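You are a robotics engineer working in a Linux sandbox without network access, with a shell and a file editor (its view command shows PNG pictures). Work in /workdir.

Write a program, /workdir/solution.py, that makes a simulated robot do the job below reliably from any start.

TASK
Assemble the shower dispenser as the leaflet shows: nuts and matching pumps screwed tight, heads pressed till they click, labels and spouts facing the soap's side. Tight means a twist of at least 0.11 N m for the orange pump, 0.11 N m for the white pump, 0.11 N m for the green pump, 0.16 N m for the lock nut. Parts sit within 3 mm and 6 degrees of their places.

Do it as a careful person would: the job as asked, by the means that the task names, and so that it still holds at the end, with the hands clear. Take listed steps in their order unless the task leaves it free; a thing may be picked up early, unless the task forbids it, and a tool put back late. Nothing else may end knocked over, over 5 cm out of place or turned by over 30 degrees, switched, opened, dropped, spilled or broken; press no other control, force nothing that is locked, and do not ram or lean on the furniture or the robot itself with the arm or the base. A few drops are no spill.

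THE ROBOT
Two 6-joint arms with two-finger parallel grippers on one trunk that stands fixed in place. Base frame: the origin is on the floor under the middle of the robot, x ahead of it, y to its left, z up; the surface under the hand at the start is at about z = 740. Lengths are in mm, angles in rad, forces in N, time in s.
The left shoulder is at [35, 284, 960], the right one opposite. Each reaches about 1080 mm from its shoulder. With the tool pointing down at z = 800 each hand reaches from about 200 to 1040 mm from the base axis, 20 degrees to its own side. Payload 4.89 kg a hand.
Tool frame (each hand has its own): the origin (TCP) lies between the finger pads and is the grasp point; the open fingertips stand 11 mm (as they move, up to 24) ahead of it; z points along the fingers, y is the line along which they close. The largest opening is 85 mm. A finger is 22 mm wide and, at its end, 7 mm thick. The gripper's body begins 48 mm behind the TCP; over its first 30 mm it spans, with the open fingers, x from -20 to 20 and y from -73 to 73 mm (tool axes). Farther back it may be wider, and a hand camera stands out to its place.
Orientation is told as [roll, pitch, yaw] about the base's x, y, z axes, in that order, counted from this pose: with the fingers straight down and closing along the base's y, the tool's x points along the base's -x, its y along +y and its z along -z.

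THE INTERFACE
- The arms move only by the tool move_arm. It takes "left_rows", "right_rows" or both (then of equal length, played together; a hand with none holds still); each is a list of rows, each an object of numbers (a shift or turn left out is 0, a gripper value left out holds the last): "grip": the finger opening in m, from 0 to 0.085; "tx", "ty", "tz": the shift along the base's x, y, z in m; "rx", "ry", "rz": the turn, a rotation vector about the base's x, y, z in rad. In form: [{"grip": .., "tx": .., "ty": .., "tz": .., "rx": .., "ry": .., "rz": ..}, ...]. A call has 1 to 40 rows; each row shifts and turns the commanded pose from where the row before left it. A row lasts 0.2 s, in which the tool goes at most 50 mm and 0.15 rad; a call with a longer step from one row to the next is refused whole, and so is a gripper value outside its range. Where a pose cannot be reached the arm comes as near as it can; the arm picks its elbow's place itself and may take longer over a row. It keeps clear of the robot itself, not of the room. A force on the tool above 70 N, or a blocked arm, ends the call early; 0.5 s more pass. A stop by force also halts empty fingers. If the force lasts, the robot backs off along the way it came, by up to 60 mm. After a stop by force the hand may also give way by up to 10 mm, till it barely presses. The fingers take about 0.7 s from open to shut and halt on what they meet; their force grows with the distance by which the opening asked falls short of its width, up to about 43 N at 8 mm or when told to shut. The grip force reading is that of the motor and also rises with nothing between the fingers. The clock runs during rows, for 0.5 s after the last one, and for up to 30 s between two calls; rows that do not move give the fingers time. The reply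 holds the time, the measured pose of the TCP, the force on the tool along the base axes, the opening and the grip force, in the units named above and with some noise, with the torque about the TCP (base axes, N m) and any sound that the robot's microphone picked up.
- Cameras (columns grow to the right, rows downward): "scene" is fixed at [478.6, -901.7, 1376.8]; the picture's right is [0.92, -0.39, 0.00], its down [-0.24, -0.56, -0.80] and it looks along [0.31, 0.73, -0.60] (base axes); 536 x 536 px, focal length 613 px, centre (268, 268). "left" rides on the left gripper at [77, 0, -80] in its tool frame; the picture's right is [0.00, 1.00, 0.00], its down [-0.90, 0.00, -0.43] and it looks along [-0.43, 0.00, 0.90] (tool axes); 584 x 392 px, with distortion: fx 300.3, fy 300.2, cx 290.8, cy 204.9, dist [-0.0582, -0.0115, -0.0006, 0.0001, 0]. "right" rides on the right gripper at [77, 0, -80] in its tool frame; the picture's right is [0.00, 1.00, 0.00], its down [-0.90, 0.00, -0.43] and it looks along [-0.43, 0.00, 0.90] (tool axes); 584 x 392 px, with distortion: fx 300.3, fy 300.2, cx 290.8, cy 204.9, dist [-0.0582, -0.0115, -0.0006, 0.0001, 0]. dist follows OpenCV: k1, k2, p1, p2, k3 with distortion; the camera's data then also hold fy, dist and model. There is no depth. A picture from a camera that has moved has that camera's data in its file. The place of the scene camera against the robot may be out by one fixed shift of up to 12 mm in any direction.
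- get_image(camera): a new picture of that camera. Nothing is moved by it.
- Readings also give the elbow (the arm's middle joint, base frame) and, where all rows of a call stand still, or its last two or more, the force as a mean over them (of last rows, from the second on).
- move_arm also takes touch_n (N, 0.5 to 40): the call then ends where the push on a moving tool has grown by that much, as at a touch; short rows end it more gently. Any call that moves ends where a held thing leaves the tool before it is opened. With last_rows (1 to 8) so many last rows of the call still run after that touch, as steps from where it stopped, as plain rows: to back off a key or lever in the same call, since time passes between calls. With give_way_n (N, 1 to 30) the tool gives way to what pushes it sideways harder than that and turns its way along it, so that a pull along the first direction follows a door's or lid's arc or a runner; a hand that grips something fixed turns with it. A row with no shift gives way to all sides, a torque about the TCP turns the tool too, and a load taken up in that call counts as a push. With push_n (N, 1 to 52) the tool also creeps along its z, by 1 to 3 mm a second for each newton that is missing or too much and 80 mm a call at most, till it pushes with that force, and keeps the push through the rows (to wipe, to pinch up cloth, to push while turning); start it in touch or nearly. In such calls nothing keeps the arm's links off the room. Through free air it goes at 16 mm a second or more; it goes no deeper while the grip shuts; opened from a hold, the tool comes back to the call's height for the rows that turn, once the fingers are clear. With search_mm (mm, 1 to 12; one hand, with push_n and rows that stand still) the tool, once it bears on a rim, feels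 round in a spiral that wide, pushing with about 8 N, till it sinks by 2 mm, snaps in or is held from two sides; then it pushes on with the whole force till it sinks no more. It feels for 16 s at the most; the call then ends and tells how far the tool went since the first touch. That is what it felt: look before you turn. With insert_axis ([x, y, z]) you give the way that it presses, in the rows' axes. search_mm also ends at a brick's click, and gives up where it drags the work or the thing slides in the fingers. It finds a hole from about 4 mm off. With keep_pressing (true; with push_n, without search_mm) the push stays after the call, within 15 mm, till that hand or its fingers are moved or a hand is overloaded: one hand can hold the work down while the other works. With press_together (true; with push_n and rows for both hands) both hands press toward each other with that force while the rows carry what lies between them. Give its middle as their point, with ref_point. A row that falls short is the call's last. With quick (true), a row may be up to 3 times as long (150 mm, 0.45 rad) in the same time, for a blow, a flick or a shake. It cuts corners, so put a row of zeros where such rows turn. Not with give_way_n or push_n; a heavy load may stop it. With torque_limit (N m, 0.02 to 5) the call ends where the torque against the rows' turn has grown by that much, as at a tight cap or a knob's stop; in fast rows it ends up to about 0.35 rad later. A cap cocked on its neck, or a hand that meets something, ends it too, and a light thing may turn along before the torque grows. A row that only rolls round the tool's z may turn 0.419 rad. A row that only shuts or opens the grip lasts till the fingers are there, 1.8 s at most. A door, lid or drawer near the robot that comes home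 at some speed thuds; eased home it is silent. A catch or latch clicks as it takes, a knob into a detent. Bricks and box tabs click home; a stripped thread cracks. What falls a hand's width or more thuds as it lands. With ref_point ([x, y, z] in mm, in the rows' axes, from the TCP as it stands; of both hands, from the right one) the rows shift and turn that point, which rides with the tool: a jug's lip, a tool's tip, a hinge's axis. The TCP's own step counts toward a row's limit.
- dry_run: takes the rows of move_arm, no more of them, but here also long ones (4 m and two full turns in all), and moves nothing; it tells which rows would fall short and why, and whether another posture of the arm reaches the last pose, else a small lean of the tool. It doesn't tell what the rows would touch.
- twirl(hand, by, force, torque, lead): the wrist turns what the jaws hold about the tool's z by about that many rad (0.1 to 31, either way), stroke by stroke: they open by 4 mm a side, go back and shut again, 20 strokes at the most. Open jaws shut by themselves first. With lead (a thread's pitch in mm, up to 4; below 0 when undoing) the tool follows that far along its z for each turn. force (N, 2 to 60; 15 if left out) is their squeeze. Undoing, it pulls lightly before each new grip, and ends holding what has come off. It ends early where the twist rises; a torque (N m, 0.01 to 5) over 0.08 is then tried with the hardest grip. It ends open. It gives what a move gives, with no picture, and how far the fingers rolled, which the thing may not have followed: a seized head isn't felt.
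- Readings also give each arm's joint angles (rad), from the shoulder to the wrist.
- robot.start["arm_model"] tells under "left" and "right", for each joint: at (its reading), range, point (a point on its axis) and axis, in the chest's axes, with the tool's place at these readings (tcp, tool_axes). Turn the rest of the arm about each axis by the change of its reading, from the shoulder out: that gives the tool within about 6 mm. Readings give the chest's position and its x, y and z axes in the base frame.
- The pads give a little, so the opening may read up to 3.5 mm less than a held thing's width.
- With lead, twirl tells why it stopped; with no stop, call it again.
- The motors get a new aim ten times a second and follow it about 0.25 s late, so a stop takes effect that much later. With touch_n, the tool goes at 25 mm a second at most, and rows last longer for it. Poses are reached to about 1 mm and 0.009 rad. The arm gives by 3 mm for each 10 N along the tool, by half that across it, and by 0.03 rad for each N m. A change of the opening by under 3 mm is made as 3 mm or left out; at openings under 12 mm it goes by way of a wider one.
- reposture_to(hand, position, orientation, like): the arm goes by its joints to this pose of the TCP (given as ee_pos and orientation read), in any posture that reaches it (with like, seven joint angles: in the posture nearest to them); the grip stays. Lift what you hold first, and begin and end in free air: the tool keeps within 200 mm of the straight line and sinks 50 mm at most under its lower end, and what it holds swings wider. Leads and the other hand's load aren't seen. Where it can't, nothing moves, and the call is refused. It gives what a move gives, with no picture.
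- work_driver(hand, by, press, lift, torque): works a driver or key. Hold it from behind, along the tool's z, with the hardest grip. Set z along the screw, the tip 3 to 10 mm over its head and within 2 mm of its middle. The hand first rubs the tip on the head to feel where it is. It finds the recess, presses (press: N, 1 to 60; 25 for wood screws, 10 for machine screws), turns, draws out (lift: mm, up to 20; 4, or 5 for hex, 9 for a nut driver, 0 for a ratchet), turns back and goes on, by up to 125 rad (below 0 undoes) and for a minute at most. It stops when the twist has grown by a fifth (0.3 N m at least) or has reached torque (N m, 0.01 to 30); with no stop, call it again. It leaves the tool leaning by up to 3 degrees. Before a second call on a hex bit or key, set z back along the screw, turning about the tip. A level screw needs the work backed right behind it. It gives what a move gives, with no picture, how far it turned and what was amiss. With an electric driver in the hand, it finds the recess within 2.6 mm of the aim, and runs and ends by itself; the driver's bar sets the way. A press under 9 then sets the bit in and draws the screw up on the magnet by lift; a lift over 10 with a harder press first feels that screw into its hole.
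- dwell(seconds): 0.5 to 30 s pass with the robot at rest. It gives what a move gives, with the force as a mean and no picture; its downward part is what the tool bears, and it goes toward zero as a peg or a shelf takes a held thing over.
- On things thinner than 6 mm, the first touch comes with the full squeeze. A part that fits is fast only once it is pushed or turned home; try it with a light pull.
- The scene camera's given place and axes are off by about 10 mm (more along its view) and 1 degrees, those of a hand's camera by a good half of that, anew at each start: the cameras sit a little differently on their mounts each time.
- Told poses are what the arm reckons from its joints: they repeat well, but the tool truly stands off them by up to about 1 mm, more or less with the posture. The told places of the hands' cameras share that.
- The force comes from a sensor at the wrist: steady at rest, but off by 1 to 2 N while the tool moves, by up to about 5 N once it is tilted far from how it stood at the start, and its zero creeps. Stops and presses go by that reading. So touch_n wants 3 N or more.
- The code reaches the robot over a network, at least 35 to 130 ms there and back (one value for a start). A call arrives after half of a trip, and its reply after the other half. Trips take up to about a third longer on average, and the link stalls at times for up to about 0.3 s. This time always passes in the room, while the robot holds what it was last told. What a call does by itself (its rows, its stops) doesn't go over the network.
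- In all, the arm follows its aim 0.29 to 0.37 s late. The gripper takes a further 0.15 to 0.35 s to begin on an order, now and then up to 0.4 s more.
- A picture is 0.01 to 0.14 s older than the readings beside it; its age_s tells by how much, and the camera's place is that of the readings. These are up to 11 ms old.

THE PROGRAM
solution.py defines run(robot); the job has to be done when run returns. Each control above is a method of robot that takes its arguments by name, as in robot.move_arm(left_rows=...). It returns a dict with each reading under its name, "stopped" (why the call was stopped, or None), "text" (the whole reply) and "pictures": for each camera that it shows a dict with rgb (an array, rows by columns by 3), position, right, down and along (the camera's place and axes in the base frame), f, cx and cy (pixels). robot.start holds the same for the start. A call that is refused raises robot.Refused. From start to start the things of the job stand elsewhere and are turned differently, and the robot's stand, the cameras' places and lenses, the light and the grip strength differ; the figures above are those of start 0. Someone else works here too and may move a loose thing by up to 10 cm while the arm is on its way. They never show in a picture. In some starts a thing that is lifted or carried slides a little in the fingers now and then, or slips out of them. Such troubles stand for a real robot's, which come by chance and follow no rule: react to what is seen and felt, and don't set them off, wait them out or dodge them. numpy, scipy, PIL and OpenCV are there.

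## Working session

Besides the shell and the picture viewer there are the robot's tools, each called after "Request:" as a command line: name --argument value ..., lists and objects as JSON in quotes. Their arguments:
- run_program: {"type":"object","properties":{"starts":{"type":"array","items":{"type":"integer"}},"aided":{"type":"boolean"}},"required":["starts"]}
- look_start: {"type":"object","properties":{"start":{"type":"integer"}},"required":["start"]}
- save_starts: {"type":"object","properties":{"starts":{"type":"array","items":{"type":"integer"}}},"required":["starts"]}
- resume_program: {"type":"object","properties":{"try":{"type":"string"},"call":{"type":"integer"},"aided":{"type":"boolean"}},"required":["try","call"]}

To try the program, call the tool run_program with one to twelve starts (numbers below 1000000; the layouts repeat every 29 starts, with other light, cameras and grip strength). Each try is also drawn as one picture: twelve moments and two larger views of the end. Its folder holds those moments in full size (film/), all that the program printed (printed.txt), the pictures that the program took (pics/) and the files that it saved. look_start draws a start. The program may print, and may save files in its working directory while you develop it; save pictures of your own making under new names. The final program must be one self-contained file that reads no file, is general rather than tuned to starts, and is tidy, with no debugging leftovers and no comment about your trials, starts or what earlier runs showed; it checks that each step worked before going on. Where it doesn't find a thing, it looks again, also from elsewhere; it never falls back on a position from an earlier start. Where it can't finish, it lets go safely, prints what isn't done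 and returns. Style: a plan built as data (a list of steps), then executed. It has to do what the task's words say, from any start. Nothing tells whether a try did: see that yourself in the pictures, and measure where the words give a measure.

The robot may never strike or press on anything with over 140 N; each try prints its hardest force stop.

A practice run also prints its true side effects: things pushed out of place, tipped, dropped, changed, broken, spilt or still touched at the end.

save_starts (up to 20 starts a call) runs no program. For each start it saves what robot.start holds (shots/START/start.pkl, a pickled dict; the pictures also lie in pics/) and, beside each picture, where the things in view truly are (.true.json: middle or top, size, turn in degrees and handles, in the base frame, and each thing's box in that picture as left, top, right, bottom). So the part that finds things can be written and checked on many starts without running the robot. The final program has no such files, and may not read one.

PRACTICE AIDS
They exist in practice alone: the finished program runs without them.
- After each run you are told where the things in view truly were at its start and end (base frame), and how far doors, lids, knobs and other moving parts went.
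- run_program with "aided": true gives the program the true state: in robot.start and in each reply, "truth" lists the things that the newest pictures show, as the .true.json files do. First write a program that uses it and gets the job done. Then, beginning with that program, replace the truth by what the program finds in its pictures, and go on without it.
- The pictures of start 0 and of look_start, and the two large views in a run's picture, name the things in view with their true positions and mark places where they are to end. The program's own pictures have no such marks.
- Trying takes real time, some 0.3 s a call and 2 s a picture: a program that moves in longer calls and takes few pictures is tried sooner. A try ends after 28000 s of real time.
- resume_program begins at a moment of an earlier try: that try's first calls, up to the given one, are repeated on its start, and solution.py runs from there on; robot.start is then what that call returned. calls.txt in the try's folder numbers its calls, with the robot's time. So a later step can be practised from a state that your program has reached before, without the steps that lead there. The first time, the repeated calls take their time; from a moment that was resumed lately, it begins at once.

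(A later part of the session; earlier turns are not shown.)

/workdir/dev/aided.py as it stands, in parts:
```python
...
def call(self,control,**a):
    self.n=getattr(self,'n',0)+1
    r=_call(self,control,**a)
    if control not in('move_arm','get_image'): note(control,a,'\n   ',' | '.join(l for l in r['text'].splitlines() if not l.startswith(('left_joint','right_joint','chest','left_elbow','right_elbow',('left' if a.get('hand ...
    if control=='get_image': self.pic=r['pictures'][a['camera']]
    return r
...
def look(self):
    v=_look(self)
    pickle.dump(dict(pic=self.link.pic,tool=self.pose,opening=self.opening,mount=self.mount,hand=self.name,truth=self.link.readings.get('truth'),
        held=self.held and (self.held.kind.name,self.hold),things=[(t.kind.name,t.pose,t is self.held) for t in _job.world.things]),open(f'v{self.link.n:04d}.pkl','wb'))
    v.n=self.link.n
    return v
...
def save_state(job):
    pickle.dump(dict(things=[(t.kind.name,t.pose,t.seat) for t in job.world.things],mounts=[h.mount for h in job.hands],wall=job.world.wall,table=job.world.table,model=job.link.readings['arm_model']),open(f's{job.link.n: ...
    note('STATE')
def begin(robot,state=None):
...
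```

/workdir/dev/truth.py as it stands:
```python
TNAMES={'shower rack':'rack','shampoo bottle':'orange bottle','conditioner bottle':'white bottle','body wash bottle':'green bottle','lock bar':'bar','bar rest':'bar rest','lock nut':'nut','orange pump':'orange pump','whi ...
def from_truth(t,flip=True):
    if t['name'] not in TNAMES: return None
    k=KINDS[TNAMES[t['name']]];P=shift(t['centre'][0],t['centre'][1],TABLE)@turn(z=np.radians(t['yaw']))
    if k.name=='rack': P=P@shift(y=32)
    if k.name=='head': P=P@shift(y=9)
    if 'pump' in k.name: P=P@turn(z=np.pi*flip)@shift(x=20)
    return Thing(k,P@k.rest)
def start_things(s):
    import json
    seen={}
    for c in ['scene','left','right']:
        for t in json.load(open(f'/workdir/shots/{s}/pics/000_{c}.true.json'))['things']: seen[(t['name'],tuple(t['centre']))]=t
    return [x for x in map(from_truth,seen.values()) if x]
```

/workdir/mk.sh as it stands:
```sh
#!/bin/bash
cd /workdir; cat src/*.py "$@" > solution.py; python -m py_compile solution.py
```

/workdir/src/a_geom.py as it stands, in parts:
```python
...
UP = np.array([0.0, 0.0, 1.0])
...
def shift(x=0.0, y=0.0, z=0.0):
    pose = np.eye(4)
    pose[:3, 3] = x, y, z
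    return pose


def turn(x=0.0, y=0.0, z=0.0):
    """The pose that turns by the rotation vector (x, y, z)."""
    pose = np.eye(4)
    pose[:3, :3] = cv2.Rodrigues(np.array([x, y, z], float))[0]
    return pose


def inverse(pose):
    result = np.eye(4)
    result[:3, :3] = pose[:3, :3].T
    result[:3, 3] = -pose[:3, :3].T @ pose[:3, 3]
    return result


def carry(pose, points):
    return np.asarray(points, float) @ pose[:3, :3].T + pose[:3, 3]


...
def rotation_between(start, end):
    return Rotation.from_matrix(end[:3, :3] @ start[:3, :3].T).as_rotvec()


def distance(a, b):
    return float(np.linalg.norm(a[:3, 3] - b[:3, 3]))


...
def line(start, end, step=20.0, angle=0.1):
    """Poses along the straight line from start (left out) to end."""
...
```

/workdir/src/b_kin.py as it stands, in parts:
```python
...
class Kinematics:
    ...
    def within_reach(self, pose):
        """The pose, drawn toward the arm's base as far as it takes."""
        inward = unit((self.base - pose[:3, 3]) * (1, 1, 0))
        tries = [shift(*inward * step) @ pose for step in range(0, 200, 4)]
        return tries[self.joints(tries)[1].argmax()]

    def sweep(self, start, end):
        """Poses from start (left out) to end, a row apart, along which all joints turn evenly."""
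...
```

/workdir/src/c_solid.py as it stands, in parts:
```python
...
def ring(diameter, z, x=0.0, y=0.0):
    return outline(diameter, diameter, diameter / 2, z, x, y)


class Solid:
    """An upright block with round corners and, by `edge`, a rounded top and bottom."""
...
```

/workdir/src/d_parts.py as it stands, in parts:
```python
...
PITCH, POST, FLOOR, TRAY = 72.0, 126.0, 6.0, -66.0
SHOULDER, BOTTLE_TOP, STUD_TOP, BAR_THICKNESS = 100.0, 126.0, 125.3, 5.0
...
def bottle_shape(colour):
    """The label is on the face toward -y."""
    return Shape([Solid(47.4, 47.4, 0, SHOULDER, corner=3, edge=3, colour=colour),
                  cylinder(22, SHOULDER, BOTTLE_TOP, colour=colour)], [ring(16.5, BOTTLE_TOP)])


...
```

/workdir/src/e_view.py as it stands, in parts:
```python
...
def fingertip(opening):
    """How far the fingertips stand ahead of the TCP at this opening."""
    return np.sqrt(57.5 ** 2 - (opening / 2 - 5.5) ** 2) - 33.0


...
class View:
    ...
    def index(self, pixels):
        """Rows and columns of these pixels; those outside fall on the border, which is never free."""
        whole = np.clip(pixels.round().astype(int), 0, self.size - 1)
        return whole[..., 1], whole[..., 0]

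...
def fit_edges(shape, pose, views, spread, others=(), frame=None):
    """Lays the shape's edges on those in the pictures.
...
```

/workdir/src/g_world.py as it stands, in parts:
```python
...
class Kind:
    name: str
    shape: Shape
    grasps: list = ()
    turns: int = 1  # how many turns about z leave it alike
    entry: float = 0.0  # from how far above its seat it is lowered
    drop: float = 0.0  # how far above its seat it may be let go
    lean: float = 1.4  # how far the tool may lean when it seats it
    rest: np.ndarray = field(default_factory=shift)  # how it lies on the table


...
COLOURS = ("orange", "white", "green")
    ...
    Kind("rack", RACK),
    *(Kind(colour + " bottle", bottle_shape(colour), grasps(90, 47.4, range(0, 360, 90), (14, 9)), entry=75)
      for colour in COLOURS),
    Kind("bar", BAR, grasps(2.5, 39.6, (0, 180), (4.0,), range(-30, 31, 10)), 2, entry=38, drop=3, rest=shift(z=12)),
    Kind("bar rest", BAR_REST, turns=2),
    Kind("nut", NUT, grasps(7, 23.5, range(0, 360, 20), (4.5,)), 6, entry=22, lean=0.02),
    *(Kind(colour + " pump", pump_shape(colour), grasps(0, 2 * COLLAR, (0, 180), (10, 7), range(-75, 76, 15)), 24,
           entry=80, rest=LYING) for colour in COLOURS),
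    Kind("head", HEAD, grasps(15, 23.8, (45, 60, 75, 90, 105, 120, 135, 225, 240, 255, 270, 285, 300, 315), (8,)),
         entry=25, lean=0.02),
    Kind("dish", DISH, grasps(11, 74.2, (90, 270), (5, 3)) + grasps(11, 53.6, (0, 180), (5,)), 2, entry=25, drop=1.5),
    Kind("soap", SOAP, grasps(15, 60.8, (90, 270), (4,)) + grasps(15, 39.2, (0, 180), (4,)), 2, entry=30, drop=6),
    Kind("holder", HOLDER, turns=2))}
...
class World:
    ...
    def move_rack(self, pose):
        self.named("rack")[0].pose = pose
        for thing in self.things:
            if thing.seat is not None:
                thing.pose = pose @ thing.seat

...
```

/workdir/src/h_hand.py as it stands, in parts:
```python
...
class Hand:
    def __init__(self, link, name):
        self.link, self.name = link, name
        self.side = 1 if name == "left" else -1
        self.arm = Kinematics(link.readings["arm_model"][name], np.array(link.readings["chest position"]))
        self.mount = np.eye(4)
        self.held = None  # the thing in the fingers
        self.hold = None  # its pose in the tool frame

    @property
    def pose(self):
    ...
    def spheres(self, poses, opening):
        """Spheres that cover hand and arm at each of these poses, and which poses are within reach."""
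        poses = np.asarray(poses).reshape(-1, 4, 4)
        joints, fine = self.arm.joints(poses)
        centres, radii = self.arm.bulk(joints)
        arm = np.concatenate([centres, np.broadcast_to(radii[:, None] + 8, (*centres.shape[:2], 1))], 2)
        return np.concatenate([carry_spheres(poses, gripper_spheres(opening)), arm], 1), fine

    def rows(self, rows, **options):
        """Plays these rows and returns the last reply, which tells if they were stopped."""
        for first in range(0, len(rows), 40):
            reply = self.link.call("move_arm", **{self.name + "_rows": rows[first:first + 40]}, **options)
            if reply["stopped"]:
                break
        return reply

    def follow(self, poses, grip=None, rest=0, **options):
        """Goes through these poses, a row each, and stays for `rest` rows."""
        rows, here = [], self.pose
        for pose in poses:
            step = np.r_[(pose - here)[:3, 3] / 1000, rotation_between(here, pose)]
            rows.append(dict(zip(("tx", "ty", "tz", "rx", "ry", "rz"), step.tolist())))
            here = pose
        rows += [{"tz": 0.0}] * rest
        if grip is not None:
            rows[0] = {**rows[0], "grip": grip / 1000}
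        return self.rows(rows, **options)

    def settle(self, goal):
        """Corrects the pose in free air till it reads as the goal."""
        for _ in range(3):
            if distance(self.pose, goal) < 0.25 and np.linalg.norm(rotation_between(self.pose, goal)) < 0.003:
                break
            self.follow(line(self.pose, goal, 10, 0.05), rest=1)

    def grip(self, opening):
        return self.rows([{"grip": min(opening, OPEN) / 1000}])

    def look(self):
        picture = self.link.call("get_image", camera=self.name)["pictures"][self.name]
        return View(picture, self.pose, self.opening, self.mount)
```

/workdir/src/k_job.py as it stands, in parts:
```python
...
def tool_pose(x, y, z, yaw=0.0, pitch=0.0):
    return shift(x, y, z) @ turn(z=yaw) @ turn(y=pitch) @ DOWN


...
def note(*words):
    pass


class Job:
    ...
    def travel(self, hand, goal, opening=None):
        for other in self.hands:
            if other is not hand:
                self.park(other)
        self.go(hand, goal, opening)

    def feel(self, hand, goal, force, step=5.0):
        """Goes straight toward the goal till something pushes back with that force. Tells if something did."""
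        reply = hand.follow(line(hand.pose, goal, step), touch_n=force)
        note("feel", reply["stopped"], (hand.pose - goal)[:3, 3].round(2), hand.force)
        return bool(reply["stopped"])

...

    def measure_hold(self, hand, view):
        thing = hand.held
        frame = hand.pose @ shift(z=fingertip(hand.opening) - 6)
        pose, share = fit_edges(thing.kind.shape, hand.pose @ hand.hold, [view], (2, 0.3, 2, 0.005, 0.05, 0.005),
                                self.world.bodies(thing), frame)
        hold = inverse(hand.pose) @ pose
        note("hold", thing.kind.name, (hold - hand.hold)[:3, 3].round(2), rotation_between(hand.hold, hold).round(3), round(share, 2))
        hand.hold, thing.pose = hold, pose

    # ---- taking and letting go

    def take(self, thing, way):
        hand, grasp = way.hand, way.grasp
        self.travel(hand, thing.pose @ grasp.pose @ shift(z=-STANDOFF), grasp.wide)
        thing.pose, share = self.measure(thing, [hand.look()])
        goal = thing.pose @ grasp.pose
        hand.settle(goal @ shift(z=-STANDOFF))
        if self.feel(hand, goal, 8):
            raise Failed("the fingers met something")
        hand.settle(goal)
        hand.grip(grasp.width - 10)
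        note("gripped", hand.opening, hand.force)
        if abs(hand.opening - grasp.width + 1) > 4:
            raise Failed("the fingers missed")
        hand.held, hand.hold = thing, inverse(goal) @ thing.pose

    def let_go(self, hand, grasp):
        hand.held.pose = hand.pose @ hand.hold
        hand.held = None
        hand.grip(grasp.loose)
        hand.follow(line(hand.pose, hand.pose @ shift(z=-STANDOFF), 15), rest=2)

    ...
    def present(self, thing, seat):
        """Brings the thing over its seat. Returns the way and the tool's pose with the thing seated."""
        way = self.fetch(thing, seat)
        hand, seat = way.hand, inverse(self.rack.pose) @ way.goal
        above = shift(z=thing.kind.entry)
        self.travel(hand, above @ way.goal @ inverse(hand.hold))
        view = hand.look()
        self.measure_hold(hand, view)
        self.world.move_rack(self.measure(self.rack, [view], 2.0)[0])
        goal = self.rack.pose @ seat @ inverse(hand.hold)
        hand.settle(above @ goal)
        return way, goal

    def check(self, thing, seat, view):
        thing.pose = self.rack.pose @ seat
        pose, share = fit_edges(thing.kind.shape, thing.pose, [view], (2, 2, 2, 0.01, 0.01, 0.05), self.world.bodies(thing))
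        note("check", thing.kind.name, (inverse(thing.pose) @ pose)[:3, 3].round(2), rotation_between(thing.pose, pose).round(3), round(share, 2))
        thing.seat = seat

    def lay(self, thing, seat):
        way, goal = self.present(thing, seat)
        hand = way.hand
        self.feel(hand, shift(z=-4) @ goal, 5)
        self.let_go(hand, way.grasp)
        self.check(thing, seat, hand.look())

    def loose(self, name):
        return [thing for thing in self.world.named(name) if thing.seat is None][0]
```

```bash
cd /workdir; python - <<'E'
s=open('src/d_parts.py').read()
s=s.replace('Solid(47.4, 47.4, 0, SHOULDER, corner=3, edge=3, colour=colour)','Solid(47.2, 47.2, 0, SHOULDER, corner=4.5, edge=3, colour=colour)').replace('[ring(16.5, BOTTLE_TOP)]','[ring(16.5, BOTTLE_TOP), ring(22, BOTTLE_TOP)]')
open('src/d_parts.py','w').write(s)
s=open('src/g_world.py').read()
s=s.replace('''    drop: float''','''    mouth: float = 0.0  # how far above its seat the close fit begins
    drop: float''')
s=s.replace('entry=75)','entry=75, mouth=16)').replace('entry=38,','entry=42, mouth=26,').replace('entry=22,','entry=30, mouth=15,').replace('entry=80,','entry=85, mouth=15,').replace('entry=25, lean','entry=25, mouth=10, lean').replace('entry=25, drop','entry=25, mouth=7, drop').replace('entry=30, drop','entry=30, mouth=14, drop')
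open('src/g_world.py','w').write(s)
s=open('src/k_job.py').read()
a=s.index('    def measure_hold');b=s.index('    # ---- taking')
s=s[:a]+'''    def seen_hold(self, hand, view, guess):
        """The pose in the tool frame at which the held thing shows, and the share of its edges found."""
        frame = view.tool @ shift(z=fingertip(hand.opening) - 6)
        pose, share = fit_edges(hand.held.kind.shape, view.tool @ guess, [view], (2, 0.3, 2, 0.005, 0.05, 0.005), (), frame)
        return inverse(view.tool) @ pose, share

    def measure_hold(self, hand, view):
        """Follows a slide in the fingers: the thing is compared with how it showed before."""
        shape = hand.held.kind.shape
        seen, share = self.seen_hold(hand, view, hand.shown)
        slide = np.linalg.norm(carry(seen, shape.spheres[:, :3]) - carry(hand.shown, shape.spheres[:, :3]), axis=1).max()
        note("hold", hand.held.kind.name, (seen - hand.shown)[:3, 3].round(2), rotation_between(hand.shown, seen).round(3), round(share, 2), round(slide, 2))
        if slide > 1.5:
            hand.hold, hand.shown = seen @ inverse(hand.shown) @ hand.hold, seen
        hand.held.pose = view.tool @ hand.hold

'''+s[b:]
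s=s.replace('''        hand.held, hand.hold = thing, inverse(goal) @ thing.pose
''','''        hand.held, hand.hold = thing, inverse(goal) @ thing.pose
        hand.shown, share = self.seen_hold(hand, hand.look(), hand.hold)
        note("shown", (hand.shown - hand.hold)[:3, 3].round(2), rotation_between(hand.hold, hand.shown).round(3), round(share, 2))
''')
s=s.replace('''        self.travel(hand, above @ way.goal @ inverse(hand.hold))
''','''        aside = shift(*way.goal[:3, 1] * 45 + UP * 25) if thing.kind.name == "bar" else shift()
        self.travel(hand, hand.arm.within_reach(aside @ above @ way.goal @ inverse(hand.hold)))
''').replace('''        hand.settle(above @ goal)
        return''','''        hand.follow(line(hand.pose, above @ goal, 10), rest=1)
        near = shift(z=thing.kind.mouth + 4) @ goal
        if not self.feel(hand, near, 5):
            hand.settle(near)
        return''')
s=s.replace('''        self.feel(hand, shift(z=-4) @ goal, 5)
''','''        self.feel(hand, shift(z=-4) @ goal, 5, 3)
''')
open('src/k_job.py','w').write(s)
s=open('src/h_hand.py').read()
s=s.replace('''        self.hold = None  # its pose in the tool frame
''','''        self.hold = None  # its pose in the tool frame
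        self.shown = None  # that pose as the camera makes it out
''').replace('''            if distance(self.pose, goal) < 0.25''','''            note("  settle", (self.pose - goal)[:3, 3].round(2), (rotation_between(goal, self.pose) * 1000).round(1))
            if distance(self.pose, goal) < 0.25''')
open('src/h_hand.py','w').write(s)
E
cat > dev/x1.py <<'E'
def run(robot):
    job=begin(robot,'/workdir/runs/008_start0/s0034.pkl')
    job.world.move_rack(shift(813.2,-101.3,740)@turn(z=np.radians(-82.45)))
    for c,x in zip(COLOURS,(-72,0,72)):
        job.lay(job.loose(c+' bottle'),shift(x=x,z=FLOOR));save_state(job)
    job.lay(job.loose('bar'),shift(z=FLOOR+SHOULDER));save_state(job)
    t=job.loose('nut');seat=shift(x=126,z=111)
    way,goal=job.present(t,seat);h=way.hand
    job.feel(h,shift(z=-2)@goal,4,2)
    for i in range(4):
        r=job.link.call('twirl',hand=h.name,by=20,force=15,torque=0.2,lead=1.0)
        note('z',(h.pose-goal)[:3,3])
        if r['stopped']: break
    job.let_go(h,way.grasp);job.check(t,seat,h.look());save_state(job)
E
./mk.sh dev/truth.py dev/aided.py dev/x1.py
```

```text
(no output)
```

Request:
resume_program --try "008_start0" --call 34 --aided true

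```text
start 0: the program ran to its end; ended at 294 s after 142 calls; force stops 0; side effects: none; picture: runs/010_start0/film.png
truly, at the start (base frame, mm): shower rack middle [781.0, -106.0, 803.0], turned -82.0 degrees; shampoo bottle middle [741.0, -596.0, 803.0], turned 176.0 degrees; conditioner bottle middle [841.0, -534.0, 803.0], turned 175.0 degrees; body wash bottle middle [792.0, -391.0, 803.0], turned -164.0 degrees; lock bar middle [662.0, 96.0, 754.0], turned -87.0 degrees; teal soap dish middle [856.0, 133.0, 748.0], turned -107.0 degrees; pink soap middle [766.0, 180.0, 751.0], turned -94.0 degrees; orange pump middle [790.0, -467.0, 754.0], turned 179.0 degrees; pump head middle [776.0, 275.0, 750.0], turned 79.0 degrees; white pump middle [889.0, -370.0, 754.0], turned -144.0 degrees; pump head middle [957.0, 153.0, 750.0], turned -133.0 degrees; green pump middle [639.0, -104.0, 754.0], turned 138.0 degrees; pump head middle [960.0, -83.0, 750.0], turned -150.0 degrees; lock nut middle [641.0, -273.0, 747.0], turned 53.0 degrees; lock nut middle [608.0, 12.0, 747.0], turned 89.0 degrees; pump holder middle [711.0, -403.0, 777.0], turned -90.0 degrees
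truly, at the end (base frame, mm): shower rack middle [781.0, -106.0, 803.0], turned -82.0 degrees; shampoo bottle middle [803.0, -31.0, 809.0], turned -83.0 degrees; conditioner bottle middle [813.0, -103.0, 809.0], turned -83.0 degrees; body wash bottle middle [823.0, -172.0, 809.0], turned -82.0 degrees; lock bar middle [734.0, -149.0, 815.0], turned -31.0 degrees; teal soap dish middle [856.0, 133.0, 748.0], turned -107.0 degrees; pink soap middle [766.0, 180.0, 751.0], turned -94.0 degrees; orange pump middle [790.0, -467.0, 754.0], turned 179.0 degrees; pump head middle [776.0, 275.0, 750.0], turned 79.0 degrees; white pump middle [889.0, -370.0, 754.0], turned -144.0 degrees; pump head middle [957.0, 153.0, 750.0], turned -133.0 degrees; green pump middle [621.0, -124.0, 755.0], turned -132.0 degrees; pump head middle [960.0, -83.0, 750.0], turned -150.0 degrees; lock nut middle [825.0, -251.0, 751.0], turned 157.0 degrees; lock nut middle [608.0, 12.0, 747.0], turned 89.0 degrees; pump holder middle [711.0, -403.0, 777.0], turned -90.0 degrees
.1  -0.49] [-0.3  2.  -5.5]
[144 228s]   settle [-0.35  0.5   0.21] [-0.3  2.   3.5]
[145 229s]   settle [ 0.15 -1.   -0.19] [-0.3  2.   3.5]
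[147 232s] feel stopped in row 4 (right hand): the force on the tool changed by as much as was asked; the commanded pose now lies on the row's line, as far along as the tool got [-0.25  0.5  30.31] [ 0.4 -1.2  1.2]
[150 235s] check bar [ 0.22 -3.16 -0.37] [ 0.    -0.    -0.001] 0.48
[150 235s] STATE
[150 235s] way nut right True 0.0 0.0
[151 241s]   settle [-0.4   0.42 -0.26] [ 4.2  1.5 -1.7]
[152 242s]   settle [0.6  0.12 0.44] [ 4.2  1.5 -1.7]
[153 243s]   settle [ 0.   -0.88 -0.36] [-7.4 -3.1 -1.8]
[155 244s] measure nut [-0.  -0.1  0. ] 0.002 1.0
[155 244s]   settle [-0.2   0.43  0.44] [5.2 1.4 5.2]
[156 246s]   settle [-0.2   0.43  0.44] [-3.6  3.5 -3.7]
[157 247s]   settle [ 0.6  -0.17 -0.66] [ 1.1 -7.2 -3.7]
[159 251s] feel None [-0.3  -0.37 -0.56] [-0.1 -1.   0.7]
[159 251s]   settle [-0.3  -0.37 -0.56] [ 4.2  1.5 -3.8]
[160 253s]   settle [-0.4  -0.27 -0.36] [ 1.2 -7.2  5.3]
[161 254s]   settle [0.5  0.73 0.74] [-2.6  3.3 -3.7]
[163 256s] gripped 23.2 [ 0.  -0.8  0.3]
[164 256s] shown [0.12 0.11 0.21] [0.    0.006 0.   ] 0.94
[165 261s]   settle [-0.31  0.09  0.74] [ 2.9 -3.4 -5.1]
[166 262s]   settle [-0.41  0.09 -0.46] [-5.9  1.4  2.9]
[167 263s]   settle [ 0.49 -0.11  0.54] [ 2.  -3.   2.9]
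[169 264s] hold nut [-0.14 -0.02 -0.07] [-0.     0.007  0.   ] 0.96 0.29
[169 264s] measure rack [ 0.32 -0.79  0.  ] -0.0 0.89
[171 267s] feel stopped in row 3 (right hand): the force on the tool changed by as much as was asked; the commanded pose now lies on the row's line, as far along as the tool got [0.53 0.28 2.74] [-0.5 -1.   2.3]
[172 269s] feel stopped in row 4 (right hand): the force on the tool changed by as much as was asked; the commanded pose now lies on the row's line, as far along as the tool got [ 0.33  0.28 23.64] [ 0.5 -0.3  3.7]
[173 290s] twirl {'hand': 'right', 'by': 20, 'force': 15, 'torque': 0.2, 'lead': 1.0} 
    time_s: 290.5 | right_ee_pos: [829.7, -225.7, 897.7] | right_orientation: [-0.002, 0.007, 0.658] | right_wrist_force: [-0.2, -0.8, 0.0] | right_mean force: [-0.14, -0.62, 0.0] | right_moment: [0.08, -0.02, 0.02] | right_gripper_width: 0.0 | right_gripper_force: 33.9 | heard: thud | fingers rolled: 2.094 | strokes: 2 | stopped: the grip shut on nothing
[173 290s] z [-0.57455277  0.78424868 20.04068317]
[176 294s] check nut [-0.55  0.2   0.03] [-0.     0.    -0.001] 0.32
[176 294s] STATE
```

```bash
cd /workdir; cut -c1-200 runs/010_start0/printed.txt | head -90
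```

```text
[34 55s] way orange bottle right True 0.0 0.0
[35 60s]   settle [-0.6 -0.6  0.2] [-4.  3. -4.]
[36 62s]   settle [-0.3  0.2  0.2] [5. 0. 5.]
[37 63s]   settle [ 0.9  0.  -0.1] [-3.  3. -4.]
[39 69s]   settle [-0.73  0.32  0.26] [ 1.7 -5.1  1.1]
[40 70s]   settle [ 0.17 -0.18  0.26] [-2.5  7.2  1.1]
[41 71s]   settle [ 0.17 -0.08 -0.64] [ 1.6 -5.1 -6.9]
[43 72s] measure orange bottle [-0.46 -0.37  0.  ] 0.001 0.92
[43 72s]   settle [0.63 0.29 0.66] [ 1.7 -5.1 -0.2]
[44 74s]   settle [-0.37 -0.21 -0.24] [-2.5  7.2  0.8]
[45 75s]   settle [-0.27  0.59 -0.24] [-0.2 -3.  -0.2]
[47 79s] feel None [ 0.53 -0.81  0.26] [ 0.2 -0.3  0.2]
[47 79s]   settle [ 0.53 -0.81  0.26] [-0.1 -1.  -0.2]
[48 80s]   settle [0.03 0.59 0.16] [-0.1 -1.  -0.2]
[49 82s]   settle [-0.57 -0.11 -0.64] [ 4.4  6.7 -0.2]
[51 84s] gripped 46.5 [ 0.4 -0.6  0.7]
[52 84s] shown [-0.1  -0.05  1.82] [ 0.001  0.01  -0.   ] 0.87
[53 91s]   settle [-0.24  0.62  0.36] [-1.3 -5.2  0.4]
[54 92s]   settle [ 0.36 -0.78 -0.24] [2.7 2.4 0.4]
[55 93s]   settle [-0.04  0.62 -0.14] [2.7 2.4 0.4]
[57 94s] hold orange bottle [-0.24  0.11  0.6 ] [-0.002  0.001  0.   ] 0.88 0.77
[57 94s] measure rack [-0.2   0.24  0.  ] -0.002 0.92
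[59 98s] feel None [ 0.25 -0.43 -0.04] [ 0.2 -0.4 -1.4]
[59 98s]   settle [ 0.25 -0.43 -0.04] [ 5.7  2.7 -6. ]
[60 100s]   settle [ 0.25 -0.53 -0.24] [-8.5 -4.2  3. ]
[61 101s]   settle [ 0.25 -0.23  0.16] [4.  0.5 2. ]
[63 105s] feel stopped in row 9 (right hand): the force on the tool changed by as much as was asked; the commanded pose now lies on the row's line, as far along as the tool got [-0.45  0.07  4.86] [ 0
[66 108s] check orange bottle [ 1.91 -0.21  0.94] [-0.001 -0.004 -0.004] 0.91
[66 108s] STATE
[66 108s] way white bottle right True 0.0 0.0
[67 114s]   settle [0.01 0.24 0.26] [-3.7  3.4 -1.2]
[68 115s]   settle [0.01 0.24 0.26] [-3.7  3.4 -1.2]
[69 116s]   settle [ 0.41  0.34 -0.34] [ 1.3 -7.2  7.8]
[71 117s] measure white bottle [-0.62 -0.43  0.  ] 0.041 0.86
[71 117s]   settle [ 0.44 -0.33 -0.24] [  5.1   1.6 -42.1]
[72 118s]   settle [0.14 0.67 0.36] [-4.7  4.3 -5.1]
[73 119s]   settle [-0.16 -0.53 -0.44] [ 3.  -0.2  3.9]
[75 124s] feel None [ 0.24  0.07 -0.84] [ 0.5 -1.3  0.4]
[75 124s]   settle [ 0.24  0.07 -0.84] [-0.4 -7.  -5.1]
[76 125s]   settle [ 0.34 -0.03  0.26] [-6.7  6.4  4. ]
[77 126s]   settle [-0.66  0.37 -0.14] [-2.4 -6.9 -5.1]
[79 129s] gripped 46.5 [ 0.1 -0.3  1.4]
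[80 129s] shown [ 0.62 -0.11  1.05] [ 0.001  0.005 -0.   ] 0.9
[81 136s]   settle [ 0.1  -0.14  0.06] [-3.7 -2.5 -4. ]
[82 137s]   settle [ 0.1  -0.04 -0.74] [ 1.1  7.2 -5. ]
[83 138s]   settle [ 0.3  -0.24  0.66] [-3.  -0.4  4. ]
[85 139s] hold white bottle [-0.6  -0.45  0.77] [ 0.003  0.001 -0.001] 0.88 1.13
[85 139s] measure rack [0.3  0.21 0.  ] -0.0 0.88
[87 143s] feel None [-0.4  -0.05  1.36] [ 0.6 -0.7 -2.1]
[87 143s]   settle [-0.4  -0.05  1.36] [-4.  -0.5 -3.6]
[88 144s]   settle [ 0.7  -0.55 -0.64] [8.7 3.2 4.4]
[89 145s]   settle [-0.    0.85 -0.34] [-3.  -0.4  4.4]
[91 149s] feel stopped in row 9 (right hand): the force on the tool changed by as much as was asked; the commanded pose now lies on the row's line, as far along as the tool got [-0.2  -0.25  4.36] [ 0
[94 153s] check white bottle [1.64 0.53 1.71] [ 0.006 -0.003 -0.001] 0.83
[94 153s] STATE
[94 153s] way green bottle right True 0.0 0.0
[95 158s]   settle [-0.22  0.19 -0.04] [-4.2 -3.3  4.3]
[96 159s]   settle [-0.12  0.09 -0.14] [6.7 2.  4.3]
[97 160s]   settle [-0.22  0.09 -0.04] [-4.3 -3.3 -3.7]
[99 161s] measure green bottle [-0.27 -0.12  0.  ] -0.007 0.93
[99 161s]   settle [ 0.15  0.22 -0.14] [-1.4  4.8  2.9]
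[100 162s]   settle [ 0.05  0.22 -0.04] [ 3.8 -6.2  1.9]
[101 164s]   settle [ 0.05  0.22 -0.14] [-1.4  4.8  2.9]
[103 168s] feel None [0.15 0.22 0.16] [-0.2 -0.7  0.2]
[103 168s]   settle [0.15 0.22 0.16] [ 2.7 -2.3 -4.1]
[104 169s]   settle [0.15 0.22 0.26] [ 2.7 -2.3 -4.1]
[105 170s]   settle [0.15 0.22 0.26] [-5.4  0.6  3.9]
[107 173s] gripped 46.5 [ 0.6 -0.8  0.4]
[108 173s] shown [-0.5   0.08  1.05] [ 0.001  0.011 -0.   ] 0.89
[109 179s]   settle [-0.33  0.24  0.36] [-2.4  2.7 -4.6]
[110 180s]   settle [-0.23  0.14 -0.34] [ 7.2 -1.1  6.4]
[111 181s]   settle [-0.23  0.14  0.16] [-4.3 -5.6 -2.6]
[113 182s] hold green bottle [ 0.48 -0.32  0.5 ] [ 0.     0.002 -0.001] 0.83 0.81
[113 182s] measure rack [ 0.08 -0.27  0.  ] -0.0 0.9
[115 187s] feel None [ 0.02 -0.58 -0.34] [ 0.2 -1.1 -2.2]
[115 187s]   settle [ 0.02 -0.58 -0.34] [ 7.2 -1.1 -2.4]
[116 188s]   settle [ 0.12 -0.48 -0.14] [-2.5  3.7 -2.4]
[117 189s]   settle [-0.38  1.02 -0.24] [-4.3 -5.6 -2.3]
[119 193s] feel stopped in row 9 (right hand): the force on the tool changed by as much as was asked; the commanded pose now lies on the row's line, as far along as the tool got [ 0.72 -0.58  3.66] [ 
[122 196s] check green bottle [0.56 1.15 0.63] [ 0.003 -0.001  0.002] 0.93
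[122 196s] STATE
[122 196s] way bar right True 0.0 0.0
[123 201s]   settle [-0.59  0.25  0.51] [-7.  -0.4  0.5]
[124 202s]   settle [ 0.61 -0.25 -0.39] [ 1.2 -4.9 -1.5]
[125 203s]   settle [-0.29  0.05  0.11] [ 4.8  3.2 -1.5]
[127 204s] measure bar [-0.1   0.08  0.  ] 0.001 0.97
[127 204s]   settle [ 0.41 -0.33  0.31] [-3.  -0.2  3.1]
[128 205s]   settle [-0.29  0.17  0.41] [-3.  -0.2  3.1]
[129 206s]   settle [ 0.61 -0.43 -0.49] [ 5.2 -3.7 -4.9]
[131 211s] feel None [-0.19  0.37 -0.09] [ 0.5 -0.1  0.5]
```

```bash
cd /workdir; sed -i 's/^            note("  settle".*$//' src/h_hand.py; cat > dev/x2.py <<'E'
def run(robot):
    job=begin(robot,'/workdir/runs/008_start0/s0034.pkl');h=job.hands[1]
    G=tool_pose(800,-100,950,1.2,0.0);h.follow(h.arm.sweep(h.pose,G),rest=2);out=open('log.txt','w')
    def show(tag): print(tag,(h.pose-G)[:3,3].round(2),(rotation_between(G,h.pose)*1000).round(1),file=out)
    show('start')
    for key,st,n in (('tx',0.0002,14),('tx',-0.0002,10),('ty',0.0002,12),('tz',0.0002,10),('rz',0.002,12),('rz',-0.002,8),('rx',0.002,12),('tx',0,3)):
        for i in range(n):
            h.rows([{key:st},{'tz':0.}]);show(f'{key} {st*1000*(i+1):+.1f}')
    for i in range(6):
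        h.rows([{'tz':0.01},{'tz':0.}]);show('up');h.rows([{'tz':-0.01},{'tz':0.}]);show('back')
    out.close()
E
./mk.sh dev/truth.py dev/aided.py dev/x2.py
```

```text
(no output)
```

Request:
resume_program --try "008_start0" --call 34

```text
start 0: the program ran to its end; ended at 166 s after 94 calls; force stops 0; side effects: none; picture: runs/011_start0/film.png
truly, at the start (base frame, mm): shower rack middle [781.0, -106.0, 803.0], turned -82.0 degrees; shampoo bottle middle [741.0, -596.0, 803.0], turned 176.0 degrees; conditioner bottle middle [841.0, -534.0, 803.0], turned 175.0 degrees; body wash bottle middle [792.0, -391.0, 803.0], turned -164.0 degrees; lock bar middle [662.0, 96.0, 754.0], turned -87.0 degrees; teal soap dish middle [856.0, 133.0, 748.0], turned -107.0 degrees; pink soap middle [766.0, 180.0, 751.0], turned -94.0 degrees; orange pump middle [790.0, -467.0, 754.0], turned 179.0 degrees; pump head middle [776.0, 275.0, 750.0], turned 79.0 degrees; white pump middle [889.0, -370.0, 754.0], turned -144.0 degrees; pump head middle [957.0, 153.0, 750.0], turned -133.0 degrees; green pump middle [639.0, -104.0, 754.0], turned 138.0 degrees; pump head middle [960.0, -83.0, 750.0], turned -150.0 degrees; lock nut middle [641.0, -273.0, 747.0], turned 53.0 degrees; lock nut middle [608.0, 12.0, 747.0], turned 89.0 degrees; pump holder middle [711.0, -403.0, 777.0], turned -90.0 degrees
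truly, at the end (base frame, mm): shower rack middle [781.0, -106.0, 803.0], turned -82.0 degrees; shampoo bottle middle [741.0, -596.0, 803.0], turned 176.0 degrees; conditioner bottle middle [841.0, -534.0, 803.0], turned 175.0 degrees; body wash bottle middle [792.0, -391.0, 803.0], turned -164.0 degrees; lock bar middle [662.0, 96.0, 754.0], turned -87.0 degrees; teal soap dish middle [856.0, 133.0, 748.0], turned -107.0 degrees; pink soap middle [766.0, 180.0, 751.0], turned -94.0 degrees; orange pump middle [790.0, -467.0, 754.0], turned 179.0 degrees; pump head middle [776.0, 275.0, 750.0], turned 79.0 degrees; white pump middle [889.0, -370.0, 754.0], turned -144.0 degrees; pump head middle [957.0, 153.0, 750.0], turned -133.0 degrees; green pump middle [639.0, -104.0, 754.0], turned 138.0 degrees; pump head middle [960.0, -83.0, 750.0], turned -150.0 degrees; lock nut middle [641.0, -273.0, 747.0], turned 53.0 degrees; lock nut middle [608.0, 12.0, 747.0], turned 89.0 degrees; bar rest middle [662.0, 96.0, 746.0], turned -87.0 degrees
```

```bash
cd /workdir; cat runs/011*/log.txt | tr -s ' ' | paste - - 
```

```text
start [-0.6 -0.3 0.5] [6.1 1.9 1. ]	tx +0.2 [ 0.3 -0.4 0.3] [ 6.1 1.9 -1. ]
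tx +0.4 [ 0.2 -0.4 0.4] [ 6.1 1.9 -1. ]	tx +0.6 [ 0.2 -0.4 0.3] [ 6.1 1.9 -1. ]
tx +0.8 [ 0.2 -0.4 0.3] [ 6.1 1.9 -1. ]	tx +1.0 [ 0.2 -0.4 0.4] [ 6.1 1.9 -1. ]
tx +1.2 [1.2 0. 0.4] [ 6.1 1.9 -1. ]	tx +1.4 [ 1.2 -0.1 0.5] [ 6.1 1.9 -1. ]
tx +1.6 [ 1.2 -0.1 0.5] [ 6.1 1.9 -1. ]	tx +1.8 [1.2 0. 0.5] [ 6.1 1.9 -1. ]
tx +2.0 [1.2 0. 0.5] [ 6.1 1.9 -1. ]	tx +2.2 [ 2.3 -0.5 0.3] [ 6.1 1.9 -1. ]
tx +2.4 [ 2.3 -0.4 0.4] [ 6.1 1.9 -1. ]	tx +2.6 [ 2.3 -0.4 0.4] [ 6.1 1.9 -1. ]
tx +2.8 [ 2.3 -0.5 0.4] [ 6.1 1.9 -1. ]	tx -0.2 [ 2.3 -0.4 0.4] [ 6.1 1.9 -1. ]
tx -0.4 [ 2.3 -0.4 0.4] [ 6.1 1.9 -1. ]	tx -0.6 [ 2.3 -0.5 0.4] [ 6.1 1.9 -1. ]
tx -0.8 [ 2.3 -0.4 0.4] [ 6.1 1.9 -1. ]	tx -1.0 [1.3 0. 0.6] [ 6.1 1.9 -1. ]
tx -1.2 [ 1.3 -0.1 0.5] [ 6.1 1.9 -1. ]	tx -1.4 [ 1.3 -0.1 0.5] [ 6.1 1.9 -1. ]
tx -1.6 [ 1.3 -0.1 0.5] [ 6.1 1.9 -1. ]	tx -1.8 [ 1.3 -0.1 0.5] [ 6.1 1.9 -1. ]
tx -2.0 [0.4 0.2 0.7] [ 6.1 1.9 -1. ]	ty +0.2 [0.5 0. 0.5] [ 6.1 1.9 -1. ]
ty +0.4 [0.5 0. 0.5] [ 6.1 1.9 -1. ]	ty +0.6 [0.5 0. 0.5] [ 6.1 1.9 -1. ]
ty +0.8 [1.1 0.9 0.4] [ 6.1 1.9 -1. ]	ty +1.0 [1.1 0.8 0.5] [ 6.1 1.9 -1. ]
ty +1.2 [1.1 0.8 0.5] [ 6.1 1.9 -1. ]	ty +1.4 [1.1 0.8 0.5] [ 6.1 1.9 -1. ]
ty +1.6 [1.1 0.8 0.5] [ 6.1 1.9 -1. ]	ty +1.8 [0.6 1.9 0.4] [ 6.1 1.9 -1. ]
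ty +2.0 [0.6 1.8 0.4] [ 6.1 1.9 -1. ]	ty +2.2 [0.6 1.8 0.4] [ 6.1 1.9 -1. ]
ty +2.4 [0.6 1.8 0.4] [ 6.1 1.9 -1. ]	tz +0.2 [0.6 1.8 0.4] [ 6.1 1.9 -1. ]
tz +0.4 [0.6 1.8 0.4] [ 6.1 1.9 -1. ]	tz +0.6 [0.8 1.8 1.5] [ 6.1 1.9 -1. ]
tz +0.8 [0.8 1.8 1.4] [ 6.1 1.9 -1. ]	tz +1.0 [0.8 1.8 1.5] [ 6.1 1.9 -1. ]
tz +1.2 [0.8 1.8 1.5] [ 6.1 1.9 -1. ]	tz +1.4 [0.8 1.8 1.5] [ 6.1 1.9 -1. ]
tz +1.6 [0.5 1.8 2.3] [ 6.1 1.9 -1. ]	tz +1.8 [0.5 1.8 2.2] [ 6.1 1.9 -1. ]
tz +2.0 [0.5 1.8 2.2] [ 6.1 1.9 -1. ]	rz +2.0 [0.5 1.8 2.3] [ 6.1 1.9 -1. ]
rz +4.0 [0.5 1.8 2.3] [ 6.1 1.9 -1. ]	rz +6.0 [0.5 1.8 2.2] [6.1 1.9 8. ]
rz +8.0 [0.5 1.8 2.2] [6.1 1.9 8. ]	rz +10.0 [0.5 1.8 2.2] [6.1 1.9 8. ]
rz +12.0 [0.5 1.8 2.2] [6.1 1.9 8. ]	rz +14.0 [0.5 1.8 2.2] [6.1 1.9 8. ]
rz +16.0 [0.5 1.8 2.2] [ 5.7 1. 17. ]	rz +18.0 [0.5 1.8 2.2] [ 5.7 1. 17. ]
rz +20.0 [0.6 1.8 2.2] [ 5.7 1. 17. ]	rz +22.0 [0.6 1.8 2.2] [ 5.7 1. 17. ]
rz +24.0 [0.6 1.8 2.2] [ 6.1 2. 25. ]	rz -2.0 [0.6 1.8 2.2] [ 6.1 2. 25. ]
rz -4.0 [0.6 1.8 2.2] [ 6.1 2. 17. ]	rz -6.0 [0.6 1.8 2.2] [ 6.1 2. 17. ]
rz -8.0 [0.6 1.8 2.2] [ 6.1 2. 17. ]	rz -10.0 [0.5 1.8 2.2] [ 6.1 2. 17. ]
rz -12.0 [0.5 1.8 2.2] [ 6.1 2. 17. ]	rz -14.0 [0.6 1.8 2.2] [6.1 1.9 8. ]
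rz -16.0 [0.6 1.8 2.2] [6.1 1.9 8. ]	rx +2.0 [0.6 1.8 2.2] [6.1 1.9 8. ]
rx +4.0 [0.6 1.8 2.2] [6.1 1.9 8. ]	rx +6.0 [0.6 1.8 2.2] [6.1 1.9 8. ]
rx +8.0 [0.6 1.8 2.2] [6.1 1.9 8. ]	rx +10.0 [0.8 2.3 2.3] [14.1 -2.2 8. ]
rx +12.0 [0.8 2.3 2.2] [14.1 -2.2 8. ]	rx +14.0 [0.8 2.3 2.2] [14.1 -2.2 8. ]
rx +16.0 [0.8 2.3 2.2] [14.1 -2.2 8. ]	rx +18.0 [0.8 2.3 2.2] [14.1 -2.2 8. ]
rx +20.0 [0.9 2.1 2.3] [21. 1.6 8.1]	rx +22.0 [0.9 2.1 2.2] [21. 1.6 8.1]
rx +24.0 [0.9 2.1 2.2] [21. 1.6 8.1]	tx +0.0 [0.9 2.1 2.2] [21. 1.6 8.1]
tx +0.0 [0.9 2.1 2.2] [21. 1.6 8.1]	tx +0.0 [0.9 2.1 2.2] [21. 1.6 8.1]
up [ 0.9 2. 12.2] [21. 1.6 8.1]	back [0.6 2. 2.3] [21. 1.6 8.1]
up [ 0.4 2. 12.4] [21. 1.6 8.1]	back [0.5 2.1 2.9] [21. 1.6 8.1]
up [ 0.5 2. 12.4] [21. 1.6 8.1]	back [0.5 2.1 2.4] [21. 1.6 8.1]
up [ 0.9 1.9 12.3] [21. 1.6 8.1]	back [0.6 2. 1.9] [21. 1.6 8.1]
up [ 0.7 2. 12.2] [21. 1.6 8.1]	back [0.6 1.8 3. ] [21. 1.6 8.1]
up [ 0.6 1.9 12.1] [21. 1.6 8.1]	back [0.7 1.8 2.7] [21. 1.6 8.1]
```

```bash
cd /workdir; python - <<'E'
s=open('src/h_hand.py').read()
a=s.index('    def rows(self');b=s.index('    def grip(self')
s=s[:a]+'''    def rows(self, rows, **options):
        """Plays these rows and returns the last reply, which tells if they were stopped."""
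        for first in range(0, len(rows), 40):
            reply = self.link.call("move_arm", **{self.name + "_rows": rows[first:first + 40]}, **options)
            if reply["stopped"]:
                break
        astray = distance(self.aim, self.pose) > 3 or np.linalg.norm(rotation_between(self.aim, self.pose)) > 0.03
        if reply["stopped"] or astray:
            self.aim = self.pose
        return reply

    def follow(self, poses, grip=None, rest=0, **options):
        """Goes through these poses, a row each, and stays for `rest` rows."""
        rows = []
        for pose in poses:
            step = np.r_[(pose - self.aim)[:3, 3] / 1000, rotation_between(self.aim, pose)]
            rows.append(dict(zip(("tx", "ty", "tz", "rx", "ry", "rz"), step.tolist())))
            self.aim = pose
        rows += [{"tz": 0.0}] * rest
        if grip is not None:
            rows[0] = {**rows[0], "grip": grip / 1000}
        return self.rows(rows, **options)

    def settle(self, goal, along=UP, about=UP):
        """Goes to a goal nearby with care.

        The arm makes no very small steps, so it stops a little off in the direction of its last motion.
        Hence it comes along a line and turns about an axis in which that does no harm.
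        """
        away = turn(*0.04 * about) @ goal
        away[:3, 3] = goal[:3, 3] + 5 * along
        for _ in range(3):
            self.follow(line(self.aim, away, 15) + [away, goal], rest=2)
            off, askew = (self.pose - goal)[:3, 3], rotation_between(goal, self.pose)
            off, askew = off - along * (off @ along), askew - about * (askew @ about)
            note("  settle", off.round(2), (askew * 1000).round(1))
            if np.linalg.norm(off) < 0.3 and np.linalg.norm(askew) < 0.0025:
                break
            self.aim = turn(*askew) @ goal
            self.aim[:3, 3] = goal[:3, 3] + off

'''+s[b:]
s=s.replace('''        self.mount = np.eye(4)
''','''        self.mount = np.eye(4)
        self.aim = self.pose  # the commanded pose, from which rows count
''')
open('src/h_hand.py','w').write(s)
E
cat > dev/x2.py <<'E'
def run(robot):
    job=begin(robot,'/workdir/runs/008_start0/s0034.pkl');h=job.hands[1];rng=np.random.default_rng(1)
    for i in range(12):
        G=tool_pose(780+rng.normal()*20,-100+rng.normal()*40,960+rng.normal()*10,rng.uniform(-2,2),0.0)
        h.follow(h.arm.sweep(h.aim,G),rest=2);note('arrive',(h.pose-G)[:3,3].round(2),(rotation_between(G,h.pose)*1000).round(1))
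        h.settle(G,UP,UP if i%2 else G[:3,0])
        for k in (1,2):
            Q=shift(z=-10*k)@G;h.follow(line(h.aim,Q,3),touch_n=5);note('   down',(h.pose-Q)[:3,3].round(2),(rotation_between(Q,h.pose)*1000).round(1))
E
./mk.sh dev/truth.py dev/aided.py dev/x2.py
```

```text
(no output)
```

Request:
resume_program --try "008_start0" --call 34

```text
start 0: the program ran to its end; ended at 201 s after 72 calls; force stops 0; side effects: none; picture: runs/012_start0/film.png
truly, at the start (base frame, mm): shower rack middle [781.0, -106.0, 803.0], turned -82.0 degrees; shampoo bottle middle [741.0, -596.0, 803.0], turned 176.0 degrees; conditioner bottle middle [841.0, -534.0, 803.0], turned 175.0 degrees; body wash bottle middle [792.0, -391.0, 803.0], turned -164.0 degrees; lock bar middle [662.0, 96.0, 754.0], turned -87.0 degrees; teal soap dish middle [856.0, 133.0, 748.0], turned -107.0 degrees; pink soap middle [766.0, 180.0, 751.0], turned -94.0 degrees; orange pump middle [790.0, -467.0, 754.0], turned 179.0 degrees; pump head middle [776.0, 275.0, 750.0], turned 79.0 degrees; white pump middle [889.0, -370.0, 754.0], turned -144.0 degrees; pump head middle [957.0, 153.0, 750.0], turned -133.0 degrees; green pump middle [639.0, -104.0, 754.0], turned 138.0 degrees; pump head middle [960.0, -83.0, 750.0], turned -150.0 degrees; lock nut middle [641.0, -273.0, 747.0], turned 53.0 degrees; lock nut middle [608.0, 12.0, 747.0], turned 89.0 degrees; pump holder middle [711.0, -403.0, 777.0], turned -90.0 degrees
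truly, at the end (base frame, mm): shower rack middle [781.0, -106.0, 803.0], turned -82.0 degrees; shampoo bottle middle [741.0, -596.0, 803.0], turned 176.0 degrees; conditioner bottle middle [841.0, -534.0, 803.0], turned 175.0 degrees; body wash bottle middle [792.0, -391.0, 803.0], turned -164.0 degrees; lock bar middle [662.0, 96.0, 754.0], turned -87.0 degrees; teal soap dish middle [856.0, 133.0, 748.0], turned -107.0 degrees; pink soap middle [766.0, 180.0, 751.0], turned -94.0 degrees; orange pump middle [790.0, -467.0, 754.0], turned 179.0 degrees; pump head middle [776.0, 275.0, 750.0], turned 79.0 degrees; white pump middle [889.0, -370.0, 754.0], turned -144.0 degrees; pump head middle [957.0, 153.0, 750.0], turned -133.0 degrees; green pump middle [639.0, -104.0, 754.0], turned 138.0 degrees; pump head middle [960.0, -83.0, 750.0], turned -150.0 degrees; lock nut middle [641.0, -273.0, 747.0], turned 53.0 degrees; lock nut middle [608.0, 12.0, 747.0], turned 89.0 degrees; bar rest middle [662.0, 96.0, 746.0], turned -87.0 degrees
2.9 -2.3]
[61 107s]   settle [0.51 0.4  0.  ] [ 1.6  1.2 -2.2]
[62 109s]   settle [-0.69 -0.3   0.  ] [-0.  -0.   6.7]
[63 111s]    down [ 0.51 -0.   -0.08] [-1.7  2.4 -2.3]
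[64 112s]    down [0.51 0.3  0.22] [-0.6  0.8 -2.3]
[65 118s] arrive [ 0.54 -0.48  0.56] [ 4.1  0.4 -3. ]
[66 119s]   settle [ 0.74 -0.38  0.  ] [ 2.2 -0.3  0. ]
[67 121s]   settle [-0.36 -0.18  0.  ] [ 2.2 -0.3  0. ]
[68 123s]   settle [-0.06 -0.18  0.  ] [-5.4  0.2  0. ]
[69 124s]    down [ 0.14 -0.38  0.36] [ 2.3 -3.4 -8. ]
[70 126s]    down [ 0.04 -0.08  0.56] [ 2.3 -3.4 -8. ]
[71 131s] arrive [-0.18  0.16  0.45] [-1.1 -3.4 -6.6]
[72 133s]   settle [-0.28  0.26  0.  ] [-1.6 -1.3 -7.6]
[73 135s]   settle [ 0.52 -0.34  0.  ] [-1.6 -1.3  2.4]
[74 136s]   settle [-0.18  0.16  0.  ] [2.3 1.9 2.4]
[75 138s]    down [-0.18  0.16  0.35] [2.3 1.9 2.4]
[76 140s]    down [-0.48  0.26  0.45] [2.3 1.9 2.4]
[77 143s] arrive [-0.27  0.11  0.62] [-1.4  2.6 -4. ]
[78 145s]   settle [-0.37  0.01  0.  ] [-1.4  2.6  0. ]
[79 146s]   settle [-0.07 -0.09  0.  ] [ 1.6 -7.1  0. ]
[80 148s]   settle [ 0.03 -0.09  0.  ] [-2.4  4.4  0. ]
[81 150s]    down [0.33 0.11 0.72] [-2.4  4.4  0. ]
[82 151s]    down [0.53 0.01 0.32] [-2.4  4.4  0. ]
[83 156s] arrive [0.35 0.69 0.63] [-1.9  0.5 -1.4]
[84 158s]   settle [0.25 0.49 0.  ] [-1.9  0.5 -1.4]
[85 159s]   settle [-0.25  0.39  0.  ] [-1.9  0.5 -1.4]
[86 161s]   settle [ 0.25 -0.21  0.  ] [ 6.7 -1.9 -1.4]
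[87 163s]    down [-0.05  0.09  0.43] [-1.9  0.5 -1.4]
[88 164s]    down [-0.15  0.39  0.63] [-1.9  0.5 -1.4]
[89 169s] arrive [-0.42  0.12  1.03] [ 0.5 -4.4  0.7]
[90 171s]   settle [-0.32  0.22  0.  ] [ 1.3 -3.9  0. ]
[91 172s]   settle [-0.22  0.22  0.  ] [4.2 2.7 0. ]
[92 174s]   settle [-0.02  0.22  0.  ] [-7.  -2.1  0. ]
[93 176s]    down [-0.42 -0.48  0.63] [4.2 2.7 1.7]
[94 177s]    down [-0.12 -0.58  1.03] [4.2 2.7 1.7]
[95 180s] arrive [ 0.65 -0.47  0.62] [1.  4.9 0.5]
[96 181s]   settle [-0.05 -0.47  0.  ] [-0.   0.   0.5]
[97 183s]   settle [ 0.25 -0.27  0.  ] [-0.   0.   0.5]
[98 185s]   settle [ 0.15 -0.37  0.  ] [ 2.  -0.4  0.5]
[99 186s]    down [0.05 0.73 0.42] [2.8 3.5 0.5]
[100 188s]    down [0.05 1.13 0.32] [3.  4.5 0.5]
[101 193s] arrive [0.37 1.18 0.44] [-2.  -0.3  3.3]
[102 195s]   settle [0.27 1.18 0.  ] [0. 0. 0.]
[103 197s]   settle [-0.33  0.28  0.  ] [ 0.3 -2.   0. ]
[104 198s]   settle [ 0.27 -1.02  0.  ] [ 0.3 -2.   0. ]
[105 200s]    down [-0.33  0.38  0.74] [ 0.3 -2.   3.3]
[106 201s]    down [-0.63  0.28  0.64] [ 0.3 -2.   3.3]
```

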